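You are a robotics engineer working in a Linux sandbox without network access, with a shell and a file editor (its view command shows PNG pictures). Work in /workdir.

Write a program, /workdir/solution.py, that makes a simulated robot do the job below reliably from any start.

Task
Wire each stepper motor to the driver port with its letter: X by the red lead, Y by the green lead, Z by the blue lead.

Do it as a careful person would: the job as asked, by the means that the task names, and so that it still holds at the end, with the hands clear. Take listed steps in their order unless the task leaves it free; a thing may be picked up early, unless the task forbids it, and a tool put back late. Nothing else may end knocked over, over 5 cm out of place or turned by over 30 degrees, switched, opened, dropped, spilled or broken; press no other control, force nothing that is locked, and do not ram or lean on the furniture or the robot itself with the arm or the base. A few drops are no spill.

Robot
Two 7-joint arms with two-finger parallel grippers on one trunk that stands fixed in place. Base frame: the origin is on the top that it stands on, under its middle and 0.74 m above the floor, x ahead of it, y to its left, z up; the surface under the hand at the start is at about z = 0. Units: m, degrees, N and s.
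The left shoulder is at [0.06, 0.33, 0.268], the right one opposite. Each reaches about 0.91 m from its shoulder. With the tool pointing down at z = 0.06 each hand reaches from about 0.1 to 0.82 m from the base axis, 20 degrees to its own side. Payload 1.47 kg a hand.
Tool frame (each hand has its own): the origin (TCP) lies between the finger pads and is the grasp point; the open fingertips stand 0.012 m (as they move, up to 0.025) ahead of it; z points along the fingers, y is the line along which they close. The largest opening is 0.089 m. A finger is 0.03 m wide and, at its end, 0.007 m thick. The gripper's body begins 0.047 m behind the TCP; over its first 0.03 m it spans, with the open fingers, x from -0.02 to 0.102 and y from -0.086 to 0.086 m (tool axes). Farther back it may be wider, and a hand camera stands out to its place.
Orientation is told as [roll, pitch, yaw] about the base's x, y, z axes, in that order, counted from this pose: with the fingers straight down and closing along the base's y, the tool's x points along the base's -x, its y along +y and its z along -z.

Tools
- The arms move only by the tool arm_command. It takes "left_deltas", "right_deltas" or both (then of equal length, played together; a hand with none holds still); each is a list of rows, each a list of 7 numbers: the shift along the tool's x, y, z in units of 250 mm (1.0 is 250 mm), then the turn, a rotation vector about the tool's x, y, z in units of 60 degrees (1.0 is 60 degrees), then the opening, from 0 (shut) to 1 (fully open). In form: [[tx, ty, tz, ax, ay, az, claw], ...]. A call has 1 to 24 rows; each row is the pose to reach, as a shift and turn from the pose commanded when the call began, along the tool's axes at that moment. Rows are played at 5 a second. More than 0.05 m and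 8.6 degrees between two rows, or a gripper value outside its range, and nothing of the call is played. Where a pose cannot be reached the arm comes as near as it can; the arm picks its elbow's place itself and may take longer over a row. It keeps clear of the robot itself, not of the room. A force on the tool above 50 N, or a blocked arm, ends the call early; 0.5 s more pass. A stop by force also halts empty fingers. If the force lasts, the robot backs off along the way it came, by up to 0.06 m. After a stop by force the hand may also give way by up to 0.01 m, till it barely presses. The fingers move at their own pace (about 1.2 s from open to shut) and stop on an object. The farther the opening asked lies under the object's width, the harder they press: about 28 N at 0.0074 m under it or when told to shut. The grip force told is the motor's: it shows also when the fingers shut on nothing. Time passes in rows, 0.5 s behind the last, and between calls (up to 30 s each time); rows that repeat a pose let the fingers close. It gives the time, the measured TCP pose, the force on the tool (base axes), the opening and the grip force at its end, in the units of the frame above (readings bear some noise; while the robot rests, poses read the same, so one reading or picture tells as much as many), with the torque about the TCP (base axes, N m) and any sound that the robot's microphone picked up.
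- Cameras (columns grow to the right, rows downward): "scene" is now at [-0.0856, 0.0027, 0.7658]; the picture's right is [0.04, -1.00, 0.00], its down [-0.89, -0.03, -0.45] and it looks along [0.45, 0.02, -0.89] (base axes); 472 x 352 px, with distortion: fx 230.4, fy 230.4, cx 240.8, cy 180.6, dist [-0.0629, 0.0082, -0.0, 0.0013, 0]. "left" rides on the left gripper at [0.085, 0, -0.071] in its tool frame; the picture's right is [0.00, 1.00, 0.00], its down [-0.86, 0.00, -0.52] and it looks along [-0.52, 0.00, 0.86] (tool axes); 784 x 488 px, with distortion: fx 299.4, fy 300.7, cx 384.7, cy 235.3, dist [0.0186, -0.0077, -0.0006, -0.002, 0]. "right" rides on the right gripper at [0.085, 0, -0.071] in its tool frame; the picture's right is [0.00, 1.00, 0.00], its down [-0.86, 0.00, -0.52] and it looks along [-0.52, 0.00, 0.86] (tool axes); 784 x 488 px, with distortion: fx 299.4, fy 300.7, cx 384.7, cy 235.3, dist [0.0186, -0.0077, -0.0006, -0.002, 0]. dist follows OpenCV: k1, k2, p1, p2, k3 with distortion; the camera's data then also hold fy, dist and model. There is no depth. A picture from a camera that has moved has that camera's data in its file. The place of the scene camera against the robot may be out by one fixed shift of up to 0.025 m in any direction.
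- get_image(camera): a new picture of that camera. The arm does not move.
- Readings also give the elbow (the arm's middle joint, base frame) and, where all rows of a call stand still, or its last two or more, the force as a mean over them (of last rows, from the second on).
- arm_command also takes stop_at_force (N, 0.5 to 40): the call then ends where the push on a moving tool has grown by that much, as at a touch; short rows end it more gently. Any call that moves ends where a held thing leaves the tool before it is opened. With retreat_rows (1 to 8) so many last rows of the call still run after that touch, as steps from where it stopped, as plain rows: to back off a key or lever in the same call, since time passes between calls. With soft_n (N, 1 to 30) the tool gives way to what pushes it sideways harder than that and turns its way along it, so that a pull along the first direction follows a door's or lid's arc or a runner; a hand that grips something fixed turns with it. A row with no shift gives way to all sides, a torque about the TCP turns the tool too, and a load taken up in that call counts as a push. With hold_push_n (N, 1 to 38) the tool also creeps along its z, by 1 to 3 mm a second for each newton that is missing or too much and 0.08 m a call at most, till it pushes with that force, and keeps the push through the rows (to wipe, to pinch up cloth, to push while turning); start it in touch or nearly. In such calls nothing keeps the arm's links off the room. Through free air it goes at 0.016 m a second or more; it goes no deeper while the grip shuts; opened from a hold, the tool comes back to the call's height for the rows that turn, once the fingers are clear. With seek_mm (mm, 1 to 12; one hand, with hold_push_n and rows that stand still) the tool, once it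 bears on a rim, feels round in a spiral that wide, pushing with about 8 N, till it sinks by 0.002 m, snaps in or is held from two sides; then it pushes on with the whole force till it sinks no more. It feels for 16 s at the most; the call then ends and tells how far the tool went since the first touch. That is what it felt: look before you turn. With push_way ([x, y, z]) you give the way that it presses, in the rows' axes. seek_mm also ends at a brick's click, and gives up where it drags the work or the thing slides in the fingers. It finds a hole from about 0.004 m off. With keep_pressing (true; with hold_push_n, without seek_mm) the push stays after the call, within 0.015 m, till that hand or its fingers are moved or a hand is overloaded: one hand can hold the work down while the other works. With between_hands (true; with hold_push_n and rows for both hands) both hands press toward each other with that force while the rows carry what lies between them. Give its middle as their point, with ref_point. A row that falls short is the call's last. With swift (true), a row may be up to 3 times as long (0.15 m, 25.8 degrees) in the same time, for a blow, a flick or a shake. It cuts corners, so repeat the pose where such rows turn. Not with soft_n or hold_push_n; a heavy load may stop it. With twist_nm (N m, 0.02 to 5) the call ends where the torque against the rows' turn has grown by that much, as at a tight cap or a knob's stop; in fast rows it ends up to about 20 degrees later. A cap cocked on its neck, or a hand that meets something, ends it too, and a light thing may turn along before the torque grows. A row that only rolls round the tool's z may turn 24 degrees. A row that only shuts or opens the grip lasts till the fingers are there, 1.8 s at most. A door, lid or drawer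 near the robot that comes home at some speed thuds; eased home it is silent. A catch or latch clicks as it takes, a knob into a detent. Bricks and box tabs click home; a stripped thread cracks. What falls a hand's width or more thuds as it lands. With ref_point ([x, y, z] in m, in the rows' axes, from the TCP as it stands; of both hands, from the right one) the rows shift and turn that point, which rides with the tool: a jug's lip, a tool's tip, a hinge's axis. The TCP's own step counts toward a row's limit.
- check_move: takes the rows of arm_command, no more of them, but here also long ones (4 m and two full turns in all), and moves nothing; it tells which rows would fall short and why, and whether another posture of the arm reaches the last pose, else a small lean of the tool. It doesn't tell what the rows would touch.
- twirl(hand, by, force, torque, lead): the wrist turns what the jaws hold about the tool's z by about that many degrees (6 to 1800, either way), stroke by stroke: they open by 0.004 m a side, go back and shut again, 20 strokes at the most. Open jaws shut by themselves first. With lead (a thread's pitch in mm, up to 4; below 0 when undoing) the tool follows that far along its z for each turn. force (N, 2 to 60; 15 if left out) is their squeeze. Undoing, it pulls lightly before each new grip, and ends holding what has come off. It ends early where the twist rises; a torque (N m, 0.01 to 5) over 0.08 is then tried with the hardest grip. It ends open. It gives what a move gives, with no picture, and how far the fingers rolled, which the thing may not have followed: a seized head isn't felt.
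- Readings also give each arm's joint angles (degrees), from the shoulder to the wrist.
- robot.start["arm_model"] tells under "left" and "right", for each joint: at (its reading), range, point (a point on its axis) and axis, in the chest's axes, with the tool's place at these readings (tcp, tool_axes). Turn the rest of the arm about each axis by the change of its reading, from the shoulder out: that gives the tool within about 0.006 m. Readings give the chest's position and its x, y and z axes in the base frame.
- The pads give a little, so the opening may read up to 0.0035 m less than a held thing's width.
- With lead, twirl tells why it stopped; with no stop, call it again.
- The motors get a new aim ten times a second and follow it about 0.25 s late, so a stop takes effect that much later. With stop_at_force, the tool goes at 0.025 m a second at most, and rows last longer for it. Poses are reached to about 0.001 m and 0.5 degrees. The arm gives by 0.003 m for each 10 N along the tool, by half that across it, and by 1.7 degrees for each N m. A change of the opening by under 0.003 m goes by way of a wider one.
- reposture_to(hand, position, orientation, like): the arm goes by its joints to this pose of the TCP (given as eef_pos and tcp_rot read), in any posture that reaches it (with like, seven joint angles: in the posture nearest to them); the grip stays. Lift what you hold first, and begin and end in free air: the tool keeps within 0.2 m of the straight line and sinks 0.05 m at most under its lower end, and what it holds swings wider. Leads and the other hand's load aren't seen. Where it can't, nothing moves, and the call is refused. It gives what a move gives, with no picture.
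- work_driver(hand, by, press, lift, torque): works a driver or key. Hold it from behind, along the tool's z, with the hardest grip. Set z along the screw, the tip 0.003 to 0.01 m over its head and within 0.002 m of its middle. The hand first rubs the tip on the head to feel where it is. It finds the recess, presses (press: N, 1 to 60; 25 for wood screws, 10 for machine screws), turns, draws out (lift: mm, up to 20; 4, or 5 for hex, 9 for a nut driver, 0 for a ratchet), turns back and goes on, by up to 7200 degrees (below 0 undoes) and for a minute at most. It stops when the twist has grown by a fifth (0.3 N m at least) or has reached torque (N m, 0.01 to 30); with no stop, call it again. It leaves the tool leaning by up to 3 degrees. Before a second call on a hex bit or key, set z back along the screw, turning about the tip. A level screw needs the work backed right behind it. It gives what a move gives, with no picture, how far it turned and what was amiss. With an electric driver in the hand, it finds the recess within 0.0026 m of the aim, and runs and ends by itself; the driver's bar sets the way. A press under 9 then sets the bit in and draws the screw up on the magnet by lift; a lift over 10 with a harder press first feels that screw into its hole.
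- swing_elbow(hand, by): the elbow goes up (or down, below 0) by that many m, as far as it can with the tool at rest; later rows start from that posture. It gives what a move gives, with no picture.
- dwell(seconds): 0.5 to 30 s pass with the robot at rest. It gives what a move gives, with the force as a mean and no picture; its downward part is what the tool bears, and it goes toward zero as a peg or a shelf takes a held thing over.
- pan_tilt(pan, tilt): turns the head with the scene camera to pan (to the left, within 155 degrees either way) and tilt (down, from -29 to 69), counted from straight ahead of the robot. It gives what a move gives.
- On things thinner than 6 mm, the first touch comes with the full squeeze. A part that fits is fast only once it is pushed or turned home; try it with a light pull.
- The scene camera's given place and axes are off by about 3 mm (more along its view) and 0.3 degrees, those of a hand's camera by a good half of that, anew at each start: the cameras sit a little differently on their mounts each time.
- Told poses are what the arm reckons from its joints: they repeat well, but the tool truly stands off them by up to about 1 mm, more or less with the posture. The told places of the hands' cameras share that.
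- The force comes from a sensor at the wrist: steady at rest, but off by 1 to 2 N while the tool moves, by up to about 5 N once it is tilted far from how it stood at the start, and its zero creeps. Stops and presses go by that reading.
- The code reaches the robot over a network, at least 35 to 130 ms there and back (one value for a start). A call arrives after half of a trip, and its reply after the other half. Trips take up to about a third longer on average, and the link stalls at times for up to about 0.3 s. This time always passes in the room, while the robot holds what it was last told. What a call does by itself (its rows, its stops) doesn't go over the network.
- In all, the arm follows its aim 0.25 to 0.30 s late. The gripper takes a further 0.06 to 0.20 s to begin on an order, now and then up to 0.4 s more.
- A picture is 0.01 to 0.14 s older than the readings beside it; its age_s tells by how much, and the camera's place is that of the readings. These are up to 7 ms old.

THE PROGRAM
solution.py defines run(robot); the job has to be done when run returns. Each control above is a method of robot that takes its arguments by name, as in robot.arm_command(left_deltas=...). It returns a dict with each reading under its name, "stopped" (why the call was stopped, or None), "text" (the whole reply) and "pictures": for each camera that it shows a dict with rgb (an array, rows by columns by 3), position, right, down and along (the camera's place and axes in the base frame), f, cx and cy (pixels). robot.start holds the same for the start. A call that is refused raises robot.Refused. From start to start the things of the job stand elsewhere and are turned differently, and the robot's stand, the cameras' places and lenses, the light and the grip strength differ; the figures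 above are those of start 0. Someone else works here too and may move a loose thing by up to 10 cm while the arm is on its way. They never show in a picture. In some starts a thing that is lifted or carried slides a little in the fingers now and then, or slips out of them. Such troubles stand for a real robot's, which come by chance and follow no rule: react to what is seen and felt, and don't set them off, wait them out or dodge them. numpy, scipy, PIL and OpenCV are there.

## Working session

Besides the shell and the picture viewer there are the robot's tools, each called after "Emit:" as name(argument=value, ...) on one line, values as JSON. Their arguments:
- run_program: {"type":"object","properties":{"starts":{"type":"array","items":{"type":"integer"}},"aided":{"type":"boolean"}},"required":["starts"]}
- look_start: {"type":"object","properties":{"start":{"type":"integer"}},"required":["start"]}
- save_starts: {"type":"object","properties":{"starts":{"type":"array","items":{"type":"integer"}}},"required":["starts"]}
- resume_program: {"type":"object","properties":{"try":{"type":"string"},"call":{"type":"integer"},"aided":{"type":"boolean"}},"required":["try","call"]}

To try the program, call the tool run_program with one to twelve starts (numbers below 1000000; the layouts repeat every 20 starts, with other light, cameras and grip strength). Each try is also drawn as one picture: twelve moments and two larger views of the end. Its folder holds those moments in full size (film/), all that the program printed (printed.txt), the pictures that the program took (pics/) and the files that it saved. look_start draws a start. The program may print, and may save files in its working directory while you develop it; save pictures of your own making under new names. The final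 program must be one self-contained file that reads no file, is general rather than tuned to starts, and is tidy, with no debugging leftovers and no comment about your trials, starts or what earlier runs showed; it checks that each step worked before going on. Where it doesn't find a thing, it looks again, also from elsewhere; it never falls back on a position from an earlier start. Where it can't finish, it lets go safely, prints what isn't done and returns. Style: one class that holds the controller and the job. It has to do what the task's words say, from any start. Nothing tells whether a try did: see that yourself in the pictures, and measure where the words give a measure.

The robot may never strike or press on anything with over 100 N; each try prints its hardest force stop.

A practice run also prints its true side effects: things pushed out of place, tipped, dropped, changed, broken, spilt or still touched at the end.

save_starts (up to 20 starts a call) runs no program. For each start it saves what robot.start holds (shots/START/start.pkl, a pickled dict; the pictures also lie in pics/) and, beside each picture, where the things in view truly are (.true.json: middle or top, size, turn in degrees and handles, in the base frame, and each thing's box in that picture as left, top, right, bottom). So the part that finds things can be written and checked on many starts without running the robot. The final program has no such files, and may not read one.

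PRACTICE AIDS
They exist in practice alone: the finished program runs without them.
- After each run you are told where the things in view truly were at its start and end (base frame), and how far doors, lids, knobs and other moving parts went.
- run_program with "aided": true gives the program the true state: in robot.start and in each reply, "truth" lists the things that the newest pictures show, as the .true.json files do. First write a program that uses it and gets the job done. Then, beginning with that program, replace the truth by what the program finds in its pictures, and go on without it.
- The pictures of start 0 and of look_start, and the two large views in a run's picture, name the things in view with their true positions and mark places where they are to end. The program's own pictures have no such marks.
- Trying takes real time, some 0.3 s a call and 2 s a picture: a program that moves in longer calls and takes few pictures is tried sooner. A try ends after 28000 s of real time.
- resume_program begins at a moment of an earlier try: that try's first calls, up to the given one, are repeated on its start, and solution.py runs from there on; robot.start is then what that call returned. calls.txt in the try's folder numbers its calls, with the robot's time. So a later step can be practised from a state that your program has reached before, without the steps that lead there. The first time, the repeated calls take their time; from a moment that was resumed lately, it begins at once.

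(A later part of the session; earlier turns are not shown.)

```bash
cd /workdir; ls; ls dev; wc -l dev/*.py; cat dev/job.py
```

```text
__pycache__
dev
pics
runs
shots
solution.py
start0
view
arm.py
arm_v1.py
arm_v2.py
base.py
build.sh
cam.py
data.py
debug.py
exp1.py
exp2.py
exp3.py
exp4.py
job.py
job_v1.py
job_v2.py
kin.py
lg.sh
lib.py
mont.py
pk.py
sheet.py
t1.py
t10.py
t11.py
t12.py
t13.py
t14.py
t15.py
t16.py
t17.py
t18.py
t19.py
t2.py
t20.py
t21.py
t22.py
t3.py
t4.py
t5.py
t6.py
t7.py
t8.py
t9.py
vision.py
    78 dev/arm.py
    67 dev/arm_v1.py
    70 dev/arm_v2.py
    31 dev/base.py
    20 dev/cam.py
    21 dev/data.py
    99 dev/debug.py
   140 dev/exp1.py
   150 dev/exp2.py
   139 dev/exp3.py
    18 dev/exp4.py
   517 dev/job.py
   428 dev/job_v1.py
   505 dev/job_v2.py
    24 dev/kin.py
    24 dev/lib.py
    12 dev/mont.py
     8 dev/pk.py
     9 dev/sheet.py
    19 dev/t1.py
    19 dev/t10.py
    20 dev/t11.py
     7 dev/t12.py
     8 dev/t13.py
    13 dev/t14.py
     7 dev/t15.py
    26 dev/t16.py
    21 dev/t17.py
    23 dev/t18.py
    28 dev/t19.py
    19 dev/t2.py
    28 dev/t20.py
    17 dev/t21.py
    17 dev/t22.py
     9 dev/t3.py
    20 dev/t4.py
    23 dev/t5.py
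    28 dev/t6.py
    27 dev/t7.py
    17 dev/t8.py
    25 dev/t9.py
   319 dev/vision.py
  3100 total


HANDS = {"right": -1, "left": 1}
LEADS = {"X": "red", "Y": "green", "Z": "blue"}
DESK = (np.array([0.05, -0.45, -0.005]), np.array([0.58, 0.52, 0.09]))
AJAR, LOOSE = 0.36, 0.29
PATIENCE = 8
# The hands' working poses: x, y of the left hand, y of the right hand, z, yaw toward the hand's own side, pitch.
STATIONS = {"lookout": (0.41, 0.20, -0.10, 0.31, 10, 31), "aside": (0.38, 0.52, -0.45, 0.38, 50, 10),
            "watch": (0.46, 0.08, -0.08, 0.23, 50, 65), "catch": (0.393, -0.025, 0.025, 0.173, 50, 65),
            "release": (0.43, 0.04, -0.04, 0.26, 50, 65),
            "wide": (0.40, 0.22, -0.18, 0.42, 65, 40), "pair": (0.42, 0.14, -0.06, 0.25, 45, 65)}
# A plug's pose in the tool frame when it is held ready to go in: the fingers lean to its metal tip and leave that free.
GRIP = np.array([-0.019, 0.0, 0.0237]), plug_axes(np.array([-0.9063, 0.0, 0.4226]), np.array([-0.4226, 0.0, -0.9063]))
AIR_VIEWS = (0.08, 0.065), (0.08, -0.065), (0.05,)


def other(hand):
    return "left" if hand == "right" else "right"


def placed(x, y, z, yaw, pitch):
    return np.array([x, y, z]), tool_axes(yaw, pitch)


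def station(hand, name):
    x, left, right, z, yaw, pitch = STATIONS[name]
    return placed(x, left if hand == "left" else right, z, HANDS[hand] * yaw, pitch)


def shifted(pose, by):
    return pose[0] + by, pose[1]


def backed(pose, by, across=0.0, under=0.0):
    return shifted(pose, pose[1] @ [-under, across, -by])


def compose(pose, local):
    return pose[0] + pose[1] @ local[0], pose[1] @ local[1]


def inverse(pose):
    return -pose[1].T @ pose[0], pose[1].T


def middle_of(plug):
    return plug[0] - 0.0115 * plug[1][:, 0]


def catch_spot(hand):
    return compose(station(hand, "catch"), GRIP)[0]


def hanging(hand, grip, yaw):
    """A pose from which the lead's lower plug hangs where the other hand can catch it."""
    axes = tool_axes(HANDS[hand] * yaw, 45 if grip[1][0, 0] > 0 else 10)
    outward = -axes @ grip[1][:, 0]
    bend = np.arccos(-outward[2])
    arc = 0.045 * ((1 - np.cos(bend)) * unit(outward * [1, 1, 0]) + (bend - np.sin(bend)) * UP)
    return catch_spot(other(hand)) - (axes @ grip[0] + 0.034 * outward + arc - 0.4 * UP), axes


def ways_up(hand, grip):
    """The two ways round by which the wrist can turn to the hanging pose."""
    return [[hanging(hand, grip, yaw), hanging(hand, grip, 130)] for yaw in (80, 190)]


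def desk_grasp(plug, near):
    """The pose in which to take a plug that lies, with the tool's x the way round that is nearer to near."""
    way = plug[1][:, 0] * np.sign(plug[1][:, 0] @ near)
    place = middle_of(plug)
    return placed(*place[:2], max(place[2], 0.0065) + 0.0215, np.degrees(np.arctan2(-way[1], -way[0])), 0)


def air_grasp(hand, plug):
    """The pose in which to take a hanging plug, kept near the hand's easy pose, and how far it would stray."""
    ideal, easy = compose(plug, inverse(GRIP))[1], station(hand, "catch")[1]
    stray = np.degrees(np.arccos(np.clip(ideal[:, 2] @ easy[:, 2], -1, 1)))
    back = turn(unit(np.cross(ideal[:, 2], easy[:, 2]) + 1e-9) * np.radians(max(stray - 32, 0)))
    return compose((middle_of(plug) + 0.0115 * back @ plug[1][:, 0], back @ plug[1]), inverse(GRIP)), stray


def lattice(low, high, step=0.012):
    return np.array(list(itertools.product(*(np.linspace(a, b, 2 + int((b - a) / step)) for a, b in zip(low, high)))))


HAND_POINTS = np.vstack([lattice((-0.015, -0.023, 0.0), (0.015, 0.023, 0.0252)),
                         lattice((-0.015, -0.04, -0.02), (0.015, 0.04, 0.0)),
                         lattice((-0.022, -0.06, -0.07), (0.022, 0.06, -0.035)),
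                         lattice((-0.035, -0.05, -0.14), (0.035, 0.05, -0.08)),
                         lattice((0.075, -0.015, -0.095), (0.105, 0.015, -0.06))])


class Wiring:
    """Takes each lead by both plugs, one in each hand, and seats them in the ports with its letter."""

    def __init__(self, robot):
        self.robot, self.state = robot, robot.start
        chest = np.array(self.state["chest position"]), np.array(self.state["chest axes"])
        self.arms = {hand: make_arm(self.state["arm_model"][hand], side, *chest) for hand, side in HANDS.items()}
        self.camera_shifts = {hand: camera_shift(self.state["pictures"][hand], *self.pose(hand), self.gap(hand))[0]
                              for hand in HANDS}
        self.openings = dict.fromkeys(HANDS, 1.0)
        self.grips = {}
        self.ready = set()
        self.rows = {}
        self.seated = set()
        self.letter = None
        self.setbacks = 0
        self.misses = Counter()

    # Controller

    def pose(self, hand):
        roll, pitch, yaw = self.state[hand + "_tcp_rot"]
        return np.array(self.state[hand + "_eef_pos"]), tool_axes(yaw, pitch, roll)

    def gap(self, hand):
        return self.state[hand + "_finger_gap"]

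    def joints(self, hand):
        return np.array(self.state[hand + "_joint angles"])

    def deltas(self, ways):
        def row(hand, pose):
            shift, spin = compose(inverse(self.pose(hand)), pose)
            return [*(shift / 0.25).tolist(), *(Rotation.from_matrix(spin).as_rotvec(degrees=True) / 60).tolist(),
                    self.openings[hand]]

        return {hand + "_deltas": [row(hand, pose) for pose in way] for hand, way in ways.items()}

    def take(self, reply):
        """Takes over the readings of a reply and checks that the plugs are still held."""
        self.state = reply
        self.ready = {hand for hand in self.ready if 0.014 < self.gap(hand) < 0.0165}
        if lost := [hand for hand in self.grips if self.gap(hand) < 0.002]:
            self.grips = {hand: grip for hand, grip in self.grips.items() if hand not in lost}
            raise RuntimeError("a plug slipped out of the fingers")

    def command(self, ways, **options):
        self.take(self.robot.arm_command(**self.deltas(ways), **options))

    def move(self, targets, step=0.035, **options):
        """Moves the hands together, each straight to its pose; False if a touch ended the move."""
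        count = max(len(between(self.pose(hand), pose, step)) for hand, pose in targets.items())
        ways = {hand: between(self.pose(hand), pose, step, least=count) for hand, pose in targets.items()}
        for rows in np.array_split(range(count), math.ceil(count / (24 if options else 10))):
            part = {hand: [way[row] for row in rows] for hand, way in ways.items()}
            if "every row is in reach" not in self.robot.check_move(**self.deltas(part))["text"]:
                raise RuntimeError("a pose is out of reach")
            self.command(part, **options)
            if self.state["stopped"] and options:
                return False
            if self.state["stopped"]:
                raise RuntimeError("a move was stopped")
            for hand in targets:
                self.mind_elbow(hand)
        return True

    def drift(self, hand):
        arm = self.arms[hand]
        return abs(elbow_swivel(arm, arm_frames(arm, self.joints(hand))[2])[0] - SWIVEL)

    def mind_elbow(self, hand):
        """Swings an elbow that has drifted back to its place, while the hand is in free air."""
        arm, joints = self.arms[hand], self.joints(hand)
        goal = solve_arm(arm, self.pose(hand), joints, rounds=20)
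        if goal is not None and self.drift(hand) > 10 and self.pose(hand)[0][2] > 0.07:
            rise = arm_frames(arm, goal)[2][3, 2] - arm_frames(arm, joints)[2][3, 2]
            with contextlib.suppress(self.robot.Refused):
                self.take(self.robot.swing_elbow(hand=hand, by=float(rise)))

    def spare(self, hand, way):
        return follow(self.arms[hand], self.joints(hand), [self.pose(hand)] + way)

    def travel(self, hand, way):
        """Brings the hand to the way's first pose, in a posture that can follow the rest."""
        arm = self.arms[hand]
        if self.drift(hand) > 30 or self.spare(hand, way) < min(8, spare_along(arm, way) - 2):
            angles = Rotation.from_matrix(way[0][1] @ DOWNWARD).as_euler("xyz", degrees=True)
            for swivel in (SWIVEL, SWIVEL - 15, SWIVEL + 15):
                if (joints := posture(arm, way[0], swivel)) is not None:
                    with contextlib.suppress(self.robot.Refused):
                        self.take(self.robot.reposture_to(hand=hand, position=way[0][0].tolist(),
                                                          orientation=angles.tolist(), like=joints.tolist()))
                        break
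        self.move({hand: way[0]})

    def withdraw(self, hand):
        """Draws a hand that is down among the things back along its fingers."""
        if self.pose(hand)[0][2] < 0.14:
            self.move({hand: shifted(backed(self.pose(hand), 0.1), 0.04 * UP)}, 0.02)

    def set_fingers(self, hand, opening):
        self.openings[hand] = opening
        self.command({hand: [self.pose(hand)] * 2})

    def close_on(self, hand, plug):
        """Shuts the fingers and notes how the plug sits between them."""
        self.set_fingers(hand, 0.0)
        if self.gap(hand) < 0.009:
            self.open_and_back_off(hand, AJAR)
            raise RuntimeError("the fingers missed the plug")
        place, axes = compose(inverse(self.pose(hand)), plug)
        way = unit(axes[:, 0] * [1, 0, 1])
        self.grips[hand] = middle_of((place, axes)) * [1, 0, 1] + 0.0115 * way, plug_axes(way, np.cross(way, [0, 1, 0]))

    def open_and_back_off(self, hand, opening):
        self.grips.pop(hand, None)
        self.ready.discard(hand)
        self.set_fingers(hand, opening)
        self.move({hand: backed(self.pose(hand), 0.05)}, 0.015)

    def look(self, hand):
        picture = self.robot.get_image(camera=hand)["pictures"][hand]
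        return make_view(picture, self.pose(hand)[1] @ self.camera_shifts[hand])

    def look_round(self, hand, pose, *offsets):
        """Views from beside and behind a pose of the tool."""
        views = []
        for offset in offsets:
            self.move({hand: backed(pose, *offset)}, 0.03)
            views.append(self.look(hand))
        return views

    # Finding things

    def note_rows(self, views):
        """Notes where the rows of ports are, and tells which of them were seen."""
        seen = set()
        for kind, box in BOXES.items():
            rows = [row for view in views if (row := find_row(view, box))
                    and list(row.labels) == list(self.rows.get(kind, row).labels)]
            if rows:
                self.rows[kind] = max(rows, key=lambda row: row.score)
                seen.add(kind)
        return seen

    def survey(self):
        """Looks down on the work with both hands, from another place after each setback."""
        for hand, side in HANDS.items():
            offset = [(0, 0, 0), (0.03, 0.06 * side, 0), (-0.03, 0.02 * side, 0.05)][self.setbacks % 3]
            self.travel(hand, [shifted(station(hand, "lookout"), offset)])
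        views = [self.look(hand) for hand in HANDS]
        self.note_rows(views)
        if len(self.rows) < len(BOXES):
            raise RuntimeError("the labels are not in sight")
        return views

    def seat(self, letter, kind):
        """The pose of a plug that is home in that port."""
        row = self.rows[kind]
        ahead = level(row.yaw)[0]
        return row.labels[letter] - BOXES[kind].setback * ahead + 0.002 * UP, plug_axes(-UP, ahead)

    def clearance(self, pose):
        """How far a hand at that pose stays from the rig, the driver and the seated plugs."""
        blocks = [(self.rows["driver"], (-0.0215, 0.0), (0.034, 0.088, 0.034)),
                  (self.rows["motor"], (-0.0143, -0.027), (0.032, 0.19, 0.039))]
        blocks = [(row.middle, row.yaw, offset, half) for row, offset, half in blocks]
        blocks += [(label, self.rows["motor"].yaw, (-0.0143, -0.052), (0.021, 0.021, 0.072))
                   for label in self.rows["motor"].labels.values()]
        blocks += [(self.seat(*port)[0], self.rows[port[1]].yaw, (0.0, 0.0), (0.007, 0.008, 0.072)) for port in self.seated]
        points = pose[0] + HAND_POINTS @ pose[1].T
        distances = []
        for middle, yaw, offset, half in blocks:
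            local = np.column_stack([(points - middle) @ np.transpose(level(yaw)) - offset, points[:, 2]])
            distances.append(np.min(np.max(np.abs(local) - half, axis=1)))
        return min(distances)

    def nearest_plug(self, views, place, reach, limit=0.12):
        """The pose of the lead's plug that is nearest to place, from all views or else from any two of them."""
        for some in [views, *itertools.combinations(views[::-1], 2)]:
            if plugs := find_plugs(some, LEADS[self.letter], place - reach, place + reach, limit):
                return min(plugs, key=lambda plug: np.linalg.norm(plug[0] - place))
        raise RuntimeError(f"the {LEADS[self.letter]} plug is not where it was expected")

    # Taking a lead

    def pick(self, views):
        """Picks one plug of the loose lead off the desk and lifts it."""
        options = []
        for plug, hand, sign in itertools.product(find_plugs(views, LEADS[self.letter], *DESK)[:2], HANDS, (1, -1)):
            grasp = desk_grasp(plug, sign * plug[1][:, 0])
            way = [shifted(grasp, 0.28 * UP), grasp, shifted(grasp, 0.32 * UP)]
            room = self.clearance(grasp)
            for onward in ways_up(hand, compose(inverse(grasp), plug)) + [[]] if room > 0.002 else ():
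                if (spare := spare_along(self.arms[hand], way + onward)) > 0:
                    score = min(spare, 20) / (1 if onward else 6) + 4 * sign + 600 * min(room, 0.025)
                    options.append((score, hand, plug, way + onward))
        if not options:
            raise RuntimeError(f"no {LEADS[self.letter]} plug lies free")
        _, hand, plug, way = max(options, key=lambda option: option[0])
        self.travel(other(hand), [station(other(hand), "aside")])
        self.openings[hand] = AJAR
        self.travel(hand, way)
        grasp = way[1]
        inward = np.sign(grasp[1][:, 1] @ ([0.45, 0.07, 0.0] - grasp[0]))
        views = self.look_round(hand, grasp, (0.12, 0.09 * inward, 0.03), (0.12, -0.04 * inward, 0.03), (0.05,))
        plug = self.nearest_plug(views, middle_of(plug), 0.025)
        grasp = desk_grasp(plug, grasp[1][:, 0])
        self.move({hand: shifted(grasp, 0.018 * UP)}, 0.015)
        self.move({hand: grasp}, 0.004, stop_at_force=6)
        self.close_on(hand, plug)
        self.move({hand: way[2]}, 0.025)

    def hang(self, hand):
        """Lifts the held plug till the rest of the lead hangs free."""
        way = max(ways_up(hand, self.grips[hand]), key=lambda way: self.spare(hand, way))
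        if self.pose(hand)[0][2] < 0.24:
            self.move({hand: shifted(self.pose(hand), 0.12 * UP)}, 0.025)
        if self.pose(hand)[0][2] < 0.44:
            self.travel(other(hand), [station(other(hand), "aside")])
            self.travel(hand, way)
        self.move({hand: way[1]}, 0.025)

    def present(self, hand, plug):
        """Turns and shifts the holding hand till the hanging plug shows this hand a broad face."""
        holder, options = other(hand), []
        spot = catch_spot(hand)
        spot[2] = np.clip(plug[0][2], spot[2] - 0.01, spot[2] + 0.02)
        for spin, sign in itertools.product(range(-100, 101, 10), (1, -1)):
            change = turn(np.radians(spin) * UP)
            motion = spot - change @ plug[0], change
            hold, offered = compose(motion, self.pose(holder)), compose(motion, (plug[0], plug[1] * [1, sign, sign]))
            grasp, stray = air_grasp(hand, offered)
            if stray < 70:
                way = [backed(grasp, *offset) for offset in AIR_VIEWS] + [grasp]
                spare = min(self.spare(holder, [hold]), self.spare(hand, way))
                options.append((3 * min(spare, 15) - stray - abs(spin) / 10, hold, offered))
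        if not options:
            raise RuntimeError("the plug hangs too far askew")
        _, hold, offered = max(options, key=lambda option: option[0])
        self.move({holder: hold}, 0.015)
        self.take(self.robot.dwell(seconds=2))
        return offered

    def catch(self, hand):
        """Lets the lead hang from the other hand and takes its lower plug, ready to go in."""
        holder, watch = other(hand), station(hand, "watch")
        self.openings[hand] = AJAR
        self.hang(holder)
        self.travel(hand, [shifted(watch, [0.0, 0.1 * HANDS[hand], 0.05]), watch, station(hand, "catch"), station(hand, "pair")])
        views = self.look_round(hand, watch, (0.0, 0.06), (0.0, -0.06))
        plug = self.nearest_plug(views, catch_spot(hand), np.array([0.15, 0.15, 0.1]))
        self.move({hand: watch}, 0.025)
        offered = self.present(hand, plug)
        views = self.look_round(hand, air_grasp(hand, offered)[0], *AIR_VIEWS)
        place, axes = self.nearest_plug(views, middle_of(offered), 0.03, 0.07)
        facing = max(np.vstack([axes.T[1:], -axes.T[1:]]), key=lambda face: face @ offered[1][:, 2])
        plug = place, plug_axes(axes[:, 0], facing)
        grasp = air_grasp(hand, plug)[0]
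        self.move({hand: backed(grasp, 0.03)}, 0.02)
        self.move({hand: grasp}, 0.01)
        self.close_on(hand, plug)
        if not 0.014 < self.gap(hand) < 0.0165:
            self.open_and_back_off(hand, AJAR)
            raise RuntimeError("the hanging plug would not sit in the fingers")
        self.ready.add(hand)
        self.move({holder: shifted(hanging(holder, self.grips[holder], 90), -0.02 * UP),
                   hand: shifted(station(hand, "catch"), 0.02 * UP)}, 0.02)
        self.move({holder: station(holder, "wide"), hand: station(hand, "pair")}, 0.025)
        self.move({holder: station(holder, "pair")}, 0.025)

    def let_hang(self, hand):
        """Lets go of this hand's plug once it hangs from the other hand."""
        holder = other(hand)
        self.move({each: station(each, "pair") for each in HANDS}, 0.025)
        self.move({holder: station(holder, "wide")}, 0.025)
        self.move({hand: station(hand, "release"), holder: hanging(holder, self.grips[holder], 80)}, 0.025)
        self.open_and_back_off(hand, 0.6)

    # Plugging in

    def waiting(self, hand, y, yaw):
        return placed(self.rows["driver"].middle[0] + 0.055, y, 0.15, yaw * HANDS[hand], 65)

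    def way_in(self, hand, kind, grip):
        """The tool's poses before the driver, above the port and with the plug home."""
        home = compose(self.seat(self.letter, kind), inverse(grip))
        anchor = self.seat(self.letter, "motor")[0][1]
        y = np.clip(home[0][1] + 0.02 * HANDS[hand], anchor - 0.16, anchor + 0.16)
        return [self.waiting(hand, y, 25), shifted(home, 0.055 * UP), home]

    def approach(self, hand, kind, grip):
        """Brings the hand before the driver with the other one beside it; True if they see the row of the port."""
        before = self.way_in(hand, kind, grip)[0]
        self.move({hand: before, other(hand): self.waiting(other(hand), before[0][1] - 0.19 * HANDS[hand], 40)}, 0.025)
        views = {each: self.look(each) for each in HANDS}
        seen = self.note_rows(views.values())
        for each in list(self.ready):
            self.check_grip(each, views[each])
        return kind in seen

    def check_grip(self, hand, view):
        """Corrects for a plug that has slid a little in the fingers; one that slid far must be taken anew."""
        place, axes = self.grips[hand]
        shift = held_plug_shift(view, LEADS[self.letter], *compose(self.pose(hand), (place, axes)))
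        if shift is None or abs(shift) > 0.005:
            self.ready.remove(hand)
            raise RuntimeError("a plug sits badly in the fingers")
        self.grips[hand] = place - shift * axes[:, 2], axes

    def sight_label(self, view, kind, row_seen):
        """Takes the port's place from its label at close range, or from the row as just seen if the label is covered."""
        row = self.rows[kind]
        label = find_label(view, BOXES[kind], row.labels[self.letter], row.yaw, 0.008)
        if label.score > 0.7 and max(label.letters, key=label.letters.get) == self.letter:
            row.labels[self.letter] = label.place
        elif label.score > 0.85 or not row_seen:
            raise RuntimeError(f"the {kind}'s {self.letter} label is not where it was")

    def push_home(self, hand, home, side):
        """Lowers the plug, from the side if a cord may lie in the way, and presses it in; True once it snaps."""
        if not self.move({hand: shifted(home, side + 0.022 * UP)}, 0.005, stop_at_force=8):
            return False
        if np.any(side):
            self.move({hand: shifted(home, side + 0.0145 * UP)}, 0.002, stop_at_force=5)
            self.move({hand: shifted(home, 0.0145 * UP)}, 0.002, stop_at_force=8)
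        self.move({hand: shifted(home, -0.002 * UP)}, 0.002, stop_at_force=5)
        for feel in ({}, {"seek_mm": 4}):
            if self.state.get("heard") != "snap" and self.pose(hand)[0][2] < home[0][2] + 0.015:
                self.command({hand: [self.pose(hand)] * 8}, hold_push_n=16, push_way=(-UP @ home[1]).tolist(), **feel)
        return self.state.get("heard") == "snap"

    def insert(self, hand, kind):
        """Seats the hand's plug in the port with its letter and lets go."""
        port = self.letter, kind
        row_seen = self.approach(hand, kind, self.grips[hand])
        before, above, home = self.way_in(hand, kind, self.grips[hand])
        self.move({hand: above}, 0.02)
        view = self.look(hand)
        self.check_grip(hand, view)
        self.sight_label(view, kind, row_seen)
        home = self.way_in(hand, kind, self.grips[hand])[-1]
        side = np.dot([(0, 0), (0.014, 0.014), (0.014, -0.01)][self.misses[port] % 3], level(self.rows[kind].yaw))
        if not self.push_home(hand, home, side):
            self.misses[port] += 1
            self.move({hand: shifted(self.pose(hand), 0.04 * UP)}, 0.01)
            raise RuntimeError("the plug did not snap home")
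        self.seated.add(port)
        self.setbacks = 0
        self.open_and_back_off(hand, LOOSE)
        self.move({hand: shifted(before, 0.03 * UP)}, 0.025)

    def unplug(self, kind):
        """Takes the lead's seated plug out again, to get at its other one."""
        free = [hand for hand in HANDS if hand not in self.grips]
        hand = max(free, key=lambda hand: spare_along(self.arms[hand], self.way_in(hand, kind, GRIP)))
        for each in free:
            self.openings[each] = LOOSE
            self.travel(each, [station(each, "pair")])
        row_seen = self.approach(hand, kind, GRIP)
        self.move({hand: backed(self.way_in(hand, kind, GRIP)[-1], 0.045)}, 0.02)
        self.sight_label(self.look(hand), kind, row_seen)
        before, above, home = self.way_in(hand, kind, GRIP)
        self.move({hand: home}, 0.005, stop_at_force=6)
        self.close_on(hand, self.seat(self.letter, kind))
        self.move({hand: shifted(home, 0.02 * UP)}, 0.002)
        self.seated.remove((self.letter, kind))
        self.ready.add(hand)
        self.move({hand: above}, 0.01)
        self.move({hand: before}, 0.02)

    # The job

    def next_lead(self, letters, views):
        """The lead that lies over the driver if there is one, else the one with the shortest span."""
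        row = self.rows["driver"]
        ahead, left = level(row.yaw)
        top = row.middle + lattice((-0.05, -0.08, 0.003), (0.005, 0.08, 0.02), 0.004) @ np.array([ahead, left, UP])

        def urgency(letter):
            seen = np.min([sample(colour_mask(view, LEADS[letter]), project(view, top)) for view in views], axis=0)
            span = np.linalg.norm(self.seat(letter, "motor")[0] - self.seat(letter, "driver")[0])
            return float(np.sum(seen > 0.5) > 8) - span

        return max(letters, key=urgency)

    def step(self):
        """Does the next thing that the state of the work calls for; False once nothing is left."""
        done = [kind for kind in BOXES if (self.letter, kind) in self.seated]
        if len(done) == 1 and self.ready:
            self.insert(*self.ready, *(set(BOXES) - set(done)))
        elif len(done) == 1:
            self.unplug(*done)
        elif len(self.ready) == 2:
            span = self.seat(self.letter, "motor")[0] - self.seat(self.letter, "driver")[0]
            self.insert("left" if span[1] > 0 else "right", "motor")
        elif len(self.grips) == 2:
            self.let_hang(next(hand for hand in HANDS if hand not in self.ready))
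        elif self.grips:
            self.catch(other(*self.grips))
        else:
            views = self.survey()
            letters = [letter for letter in LEADS if any((letter, kind) not in self.seated for kind in BOXES)]
            if not letters:
                return False
            self.letter = self.next_lead(letters, views)
            self.pick(views)
        return True

    def run(self):
        while self.setbacks < PATIENCE:
            try:
                for hand in HANDS:
                    self.withdraw(hand)
                if not self.step():
                    return
            except (RuntimeError, self.robot.Refused) as setback:
                self.setbacks += 1
                print(f"Setback: {setback}.")


def run(robot):
    Wiring(robot).run()
```

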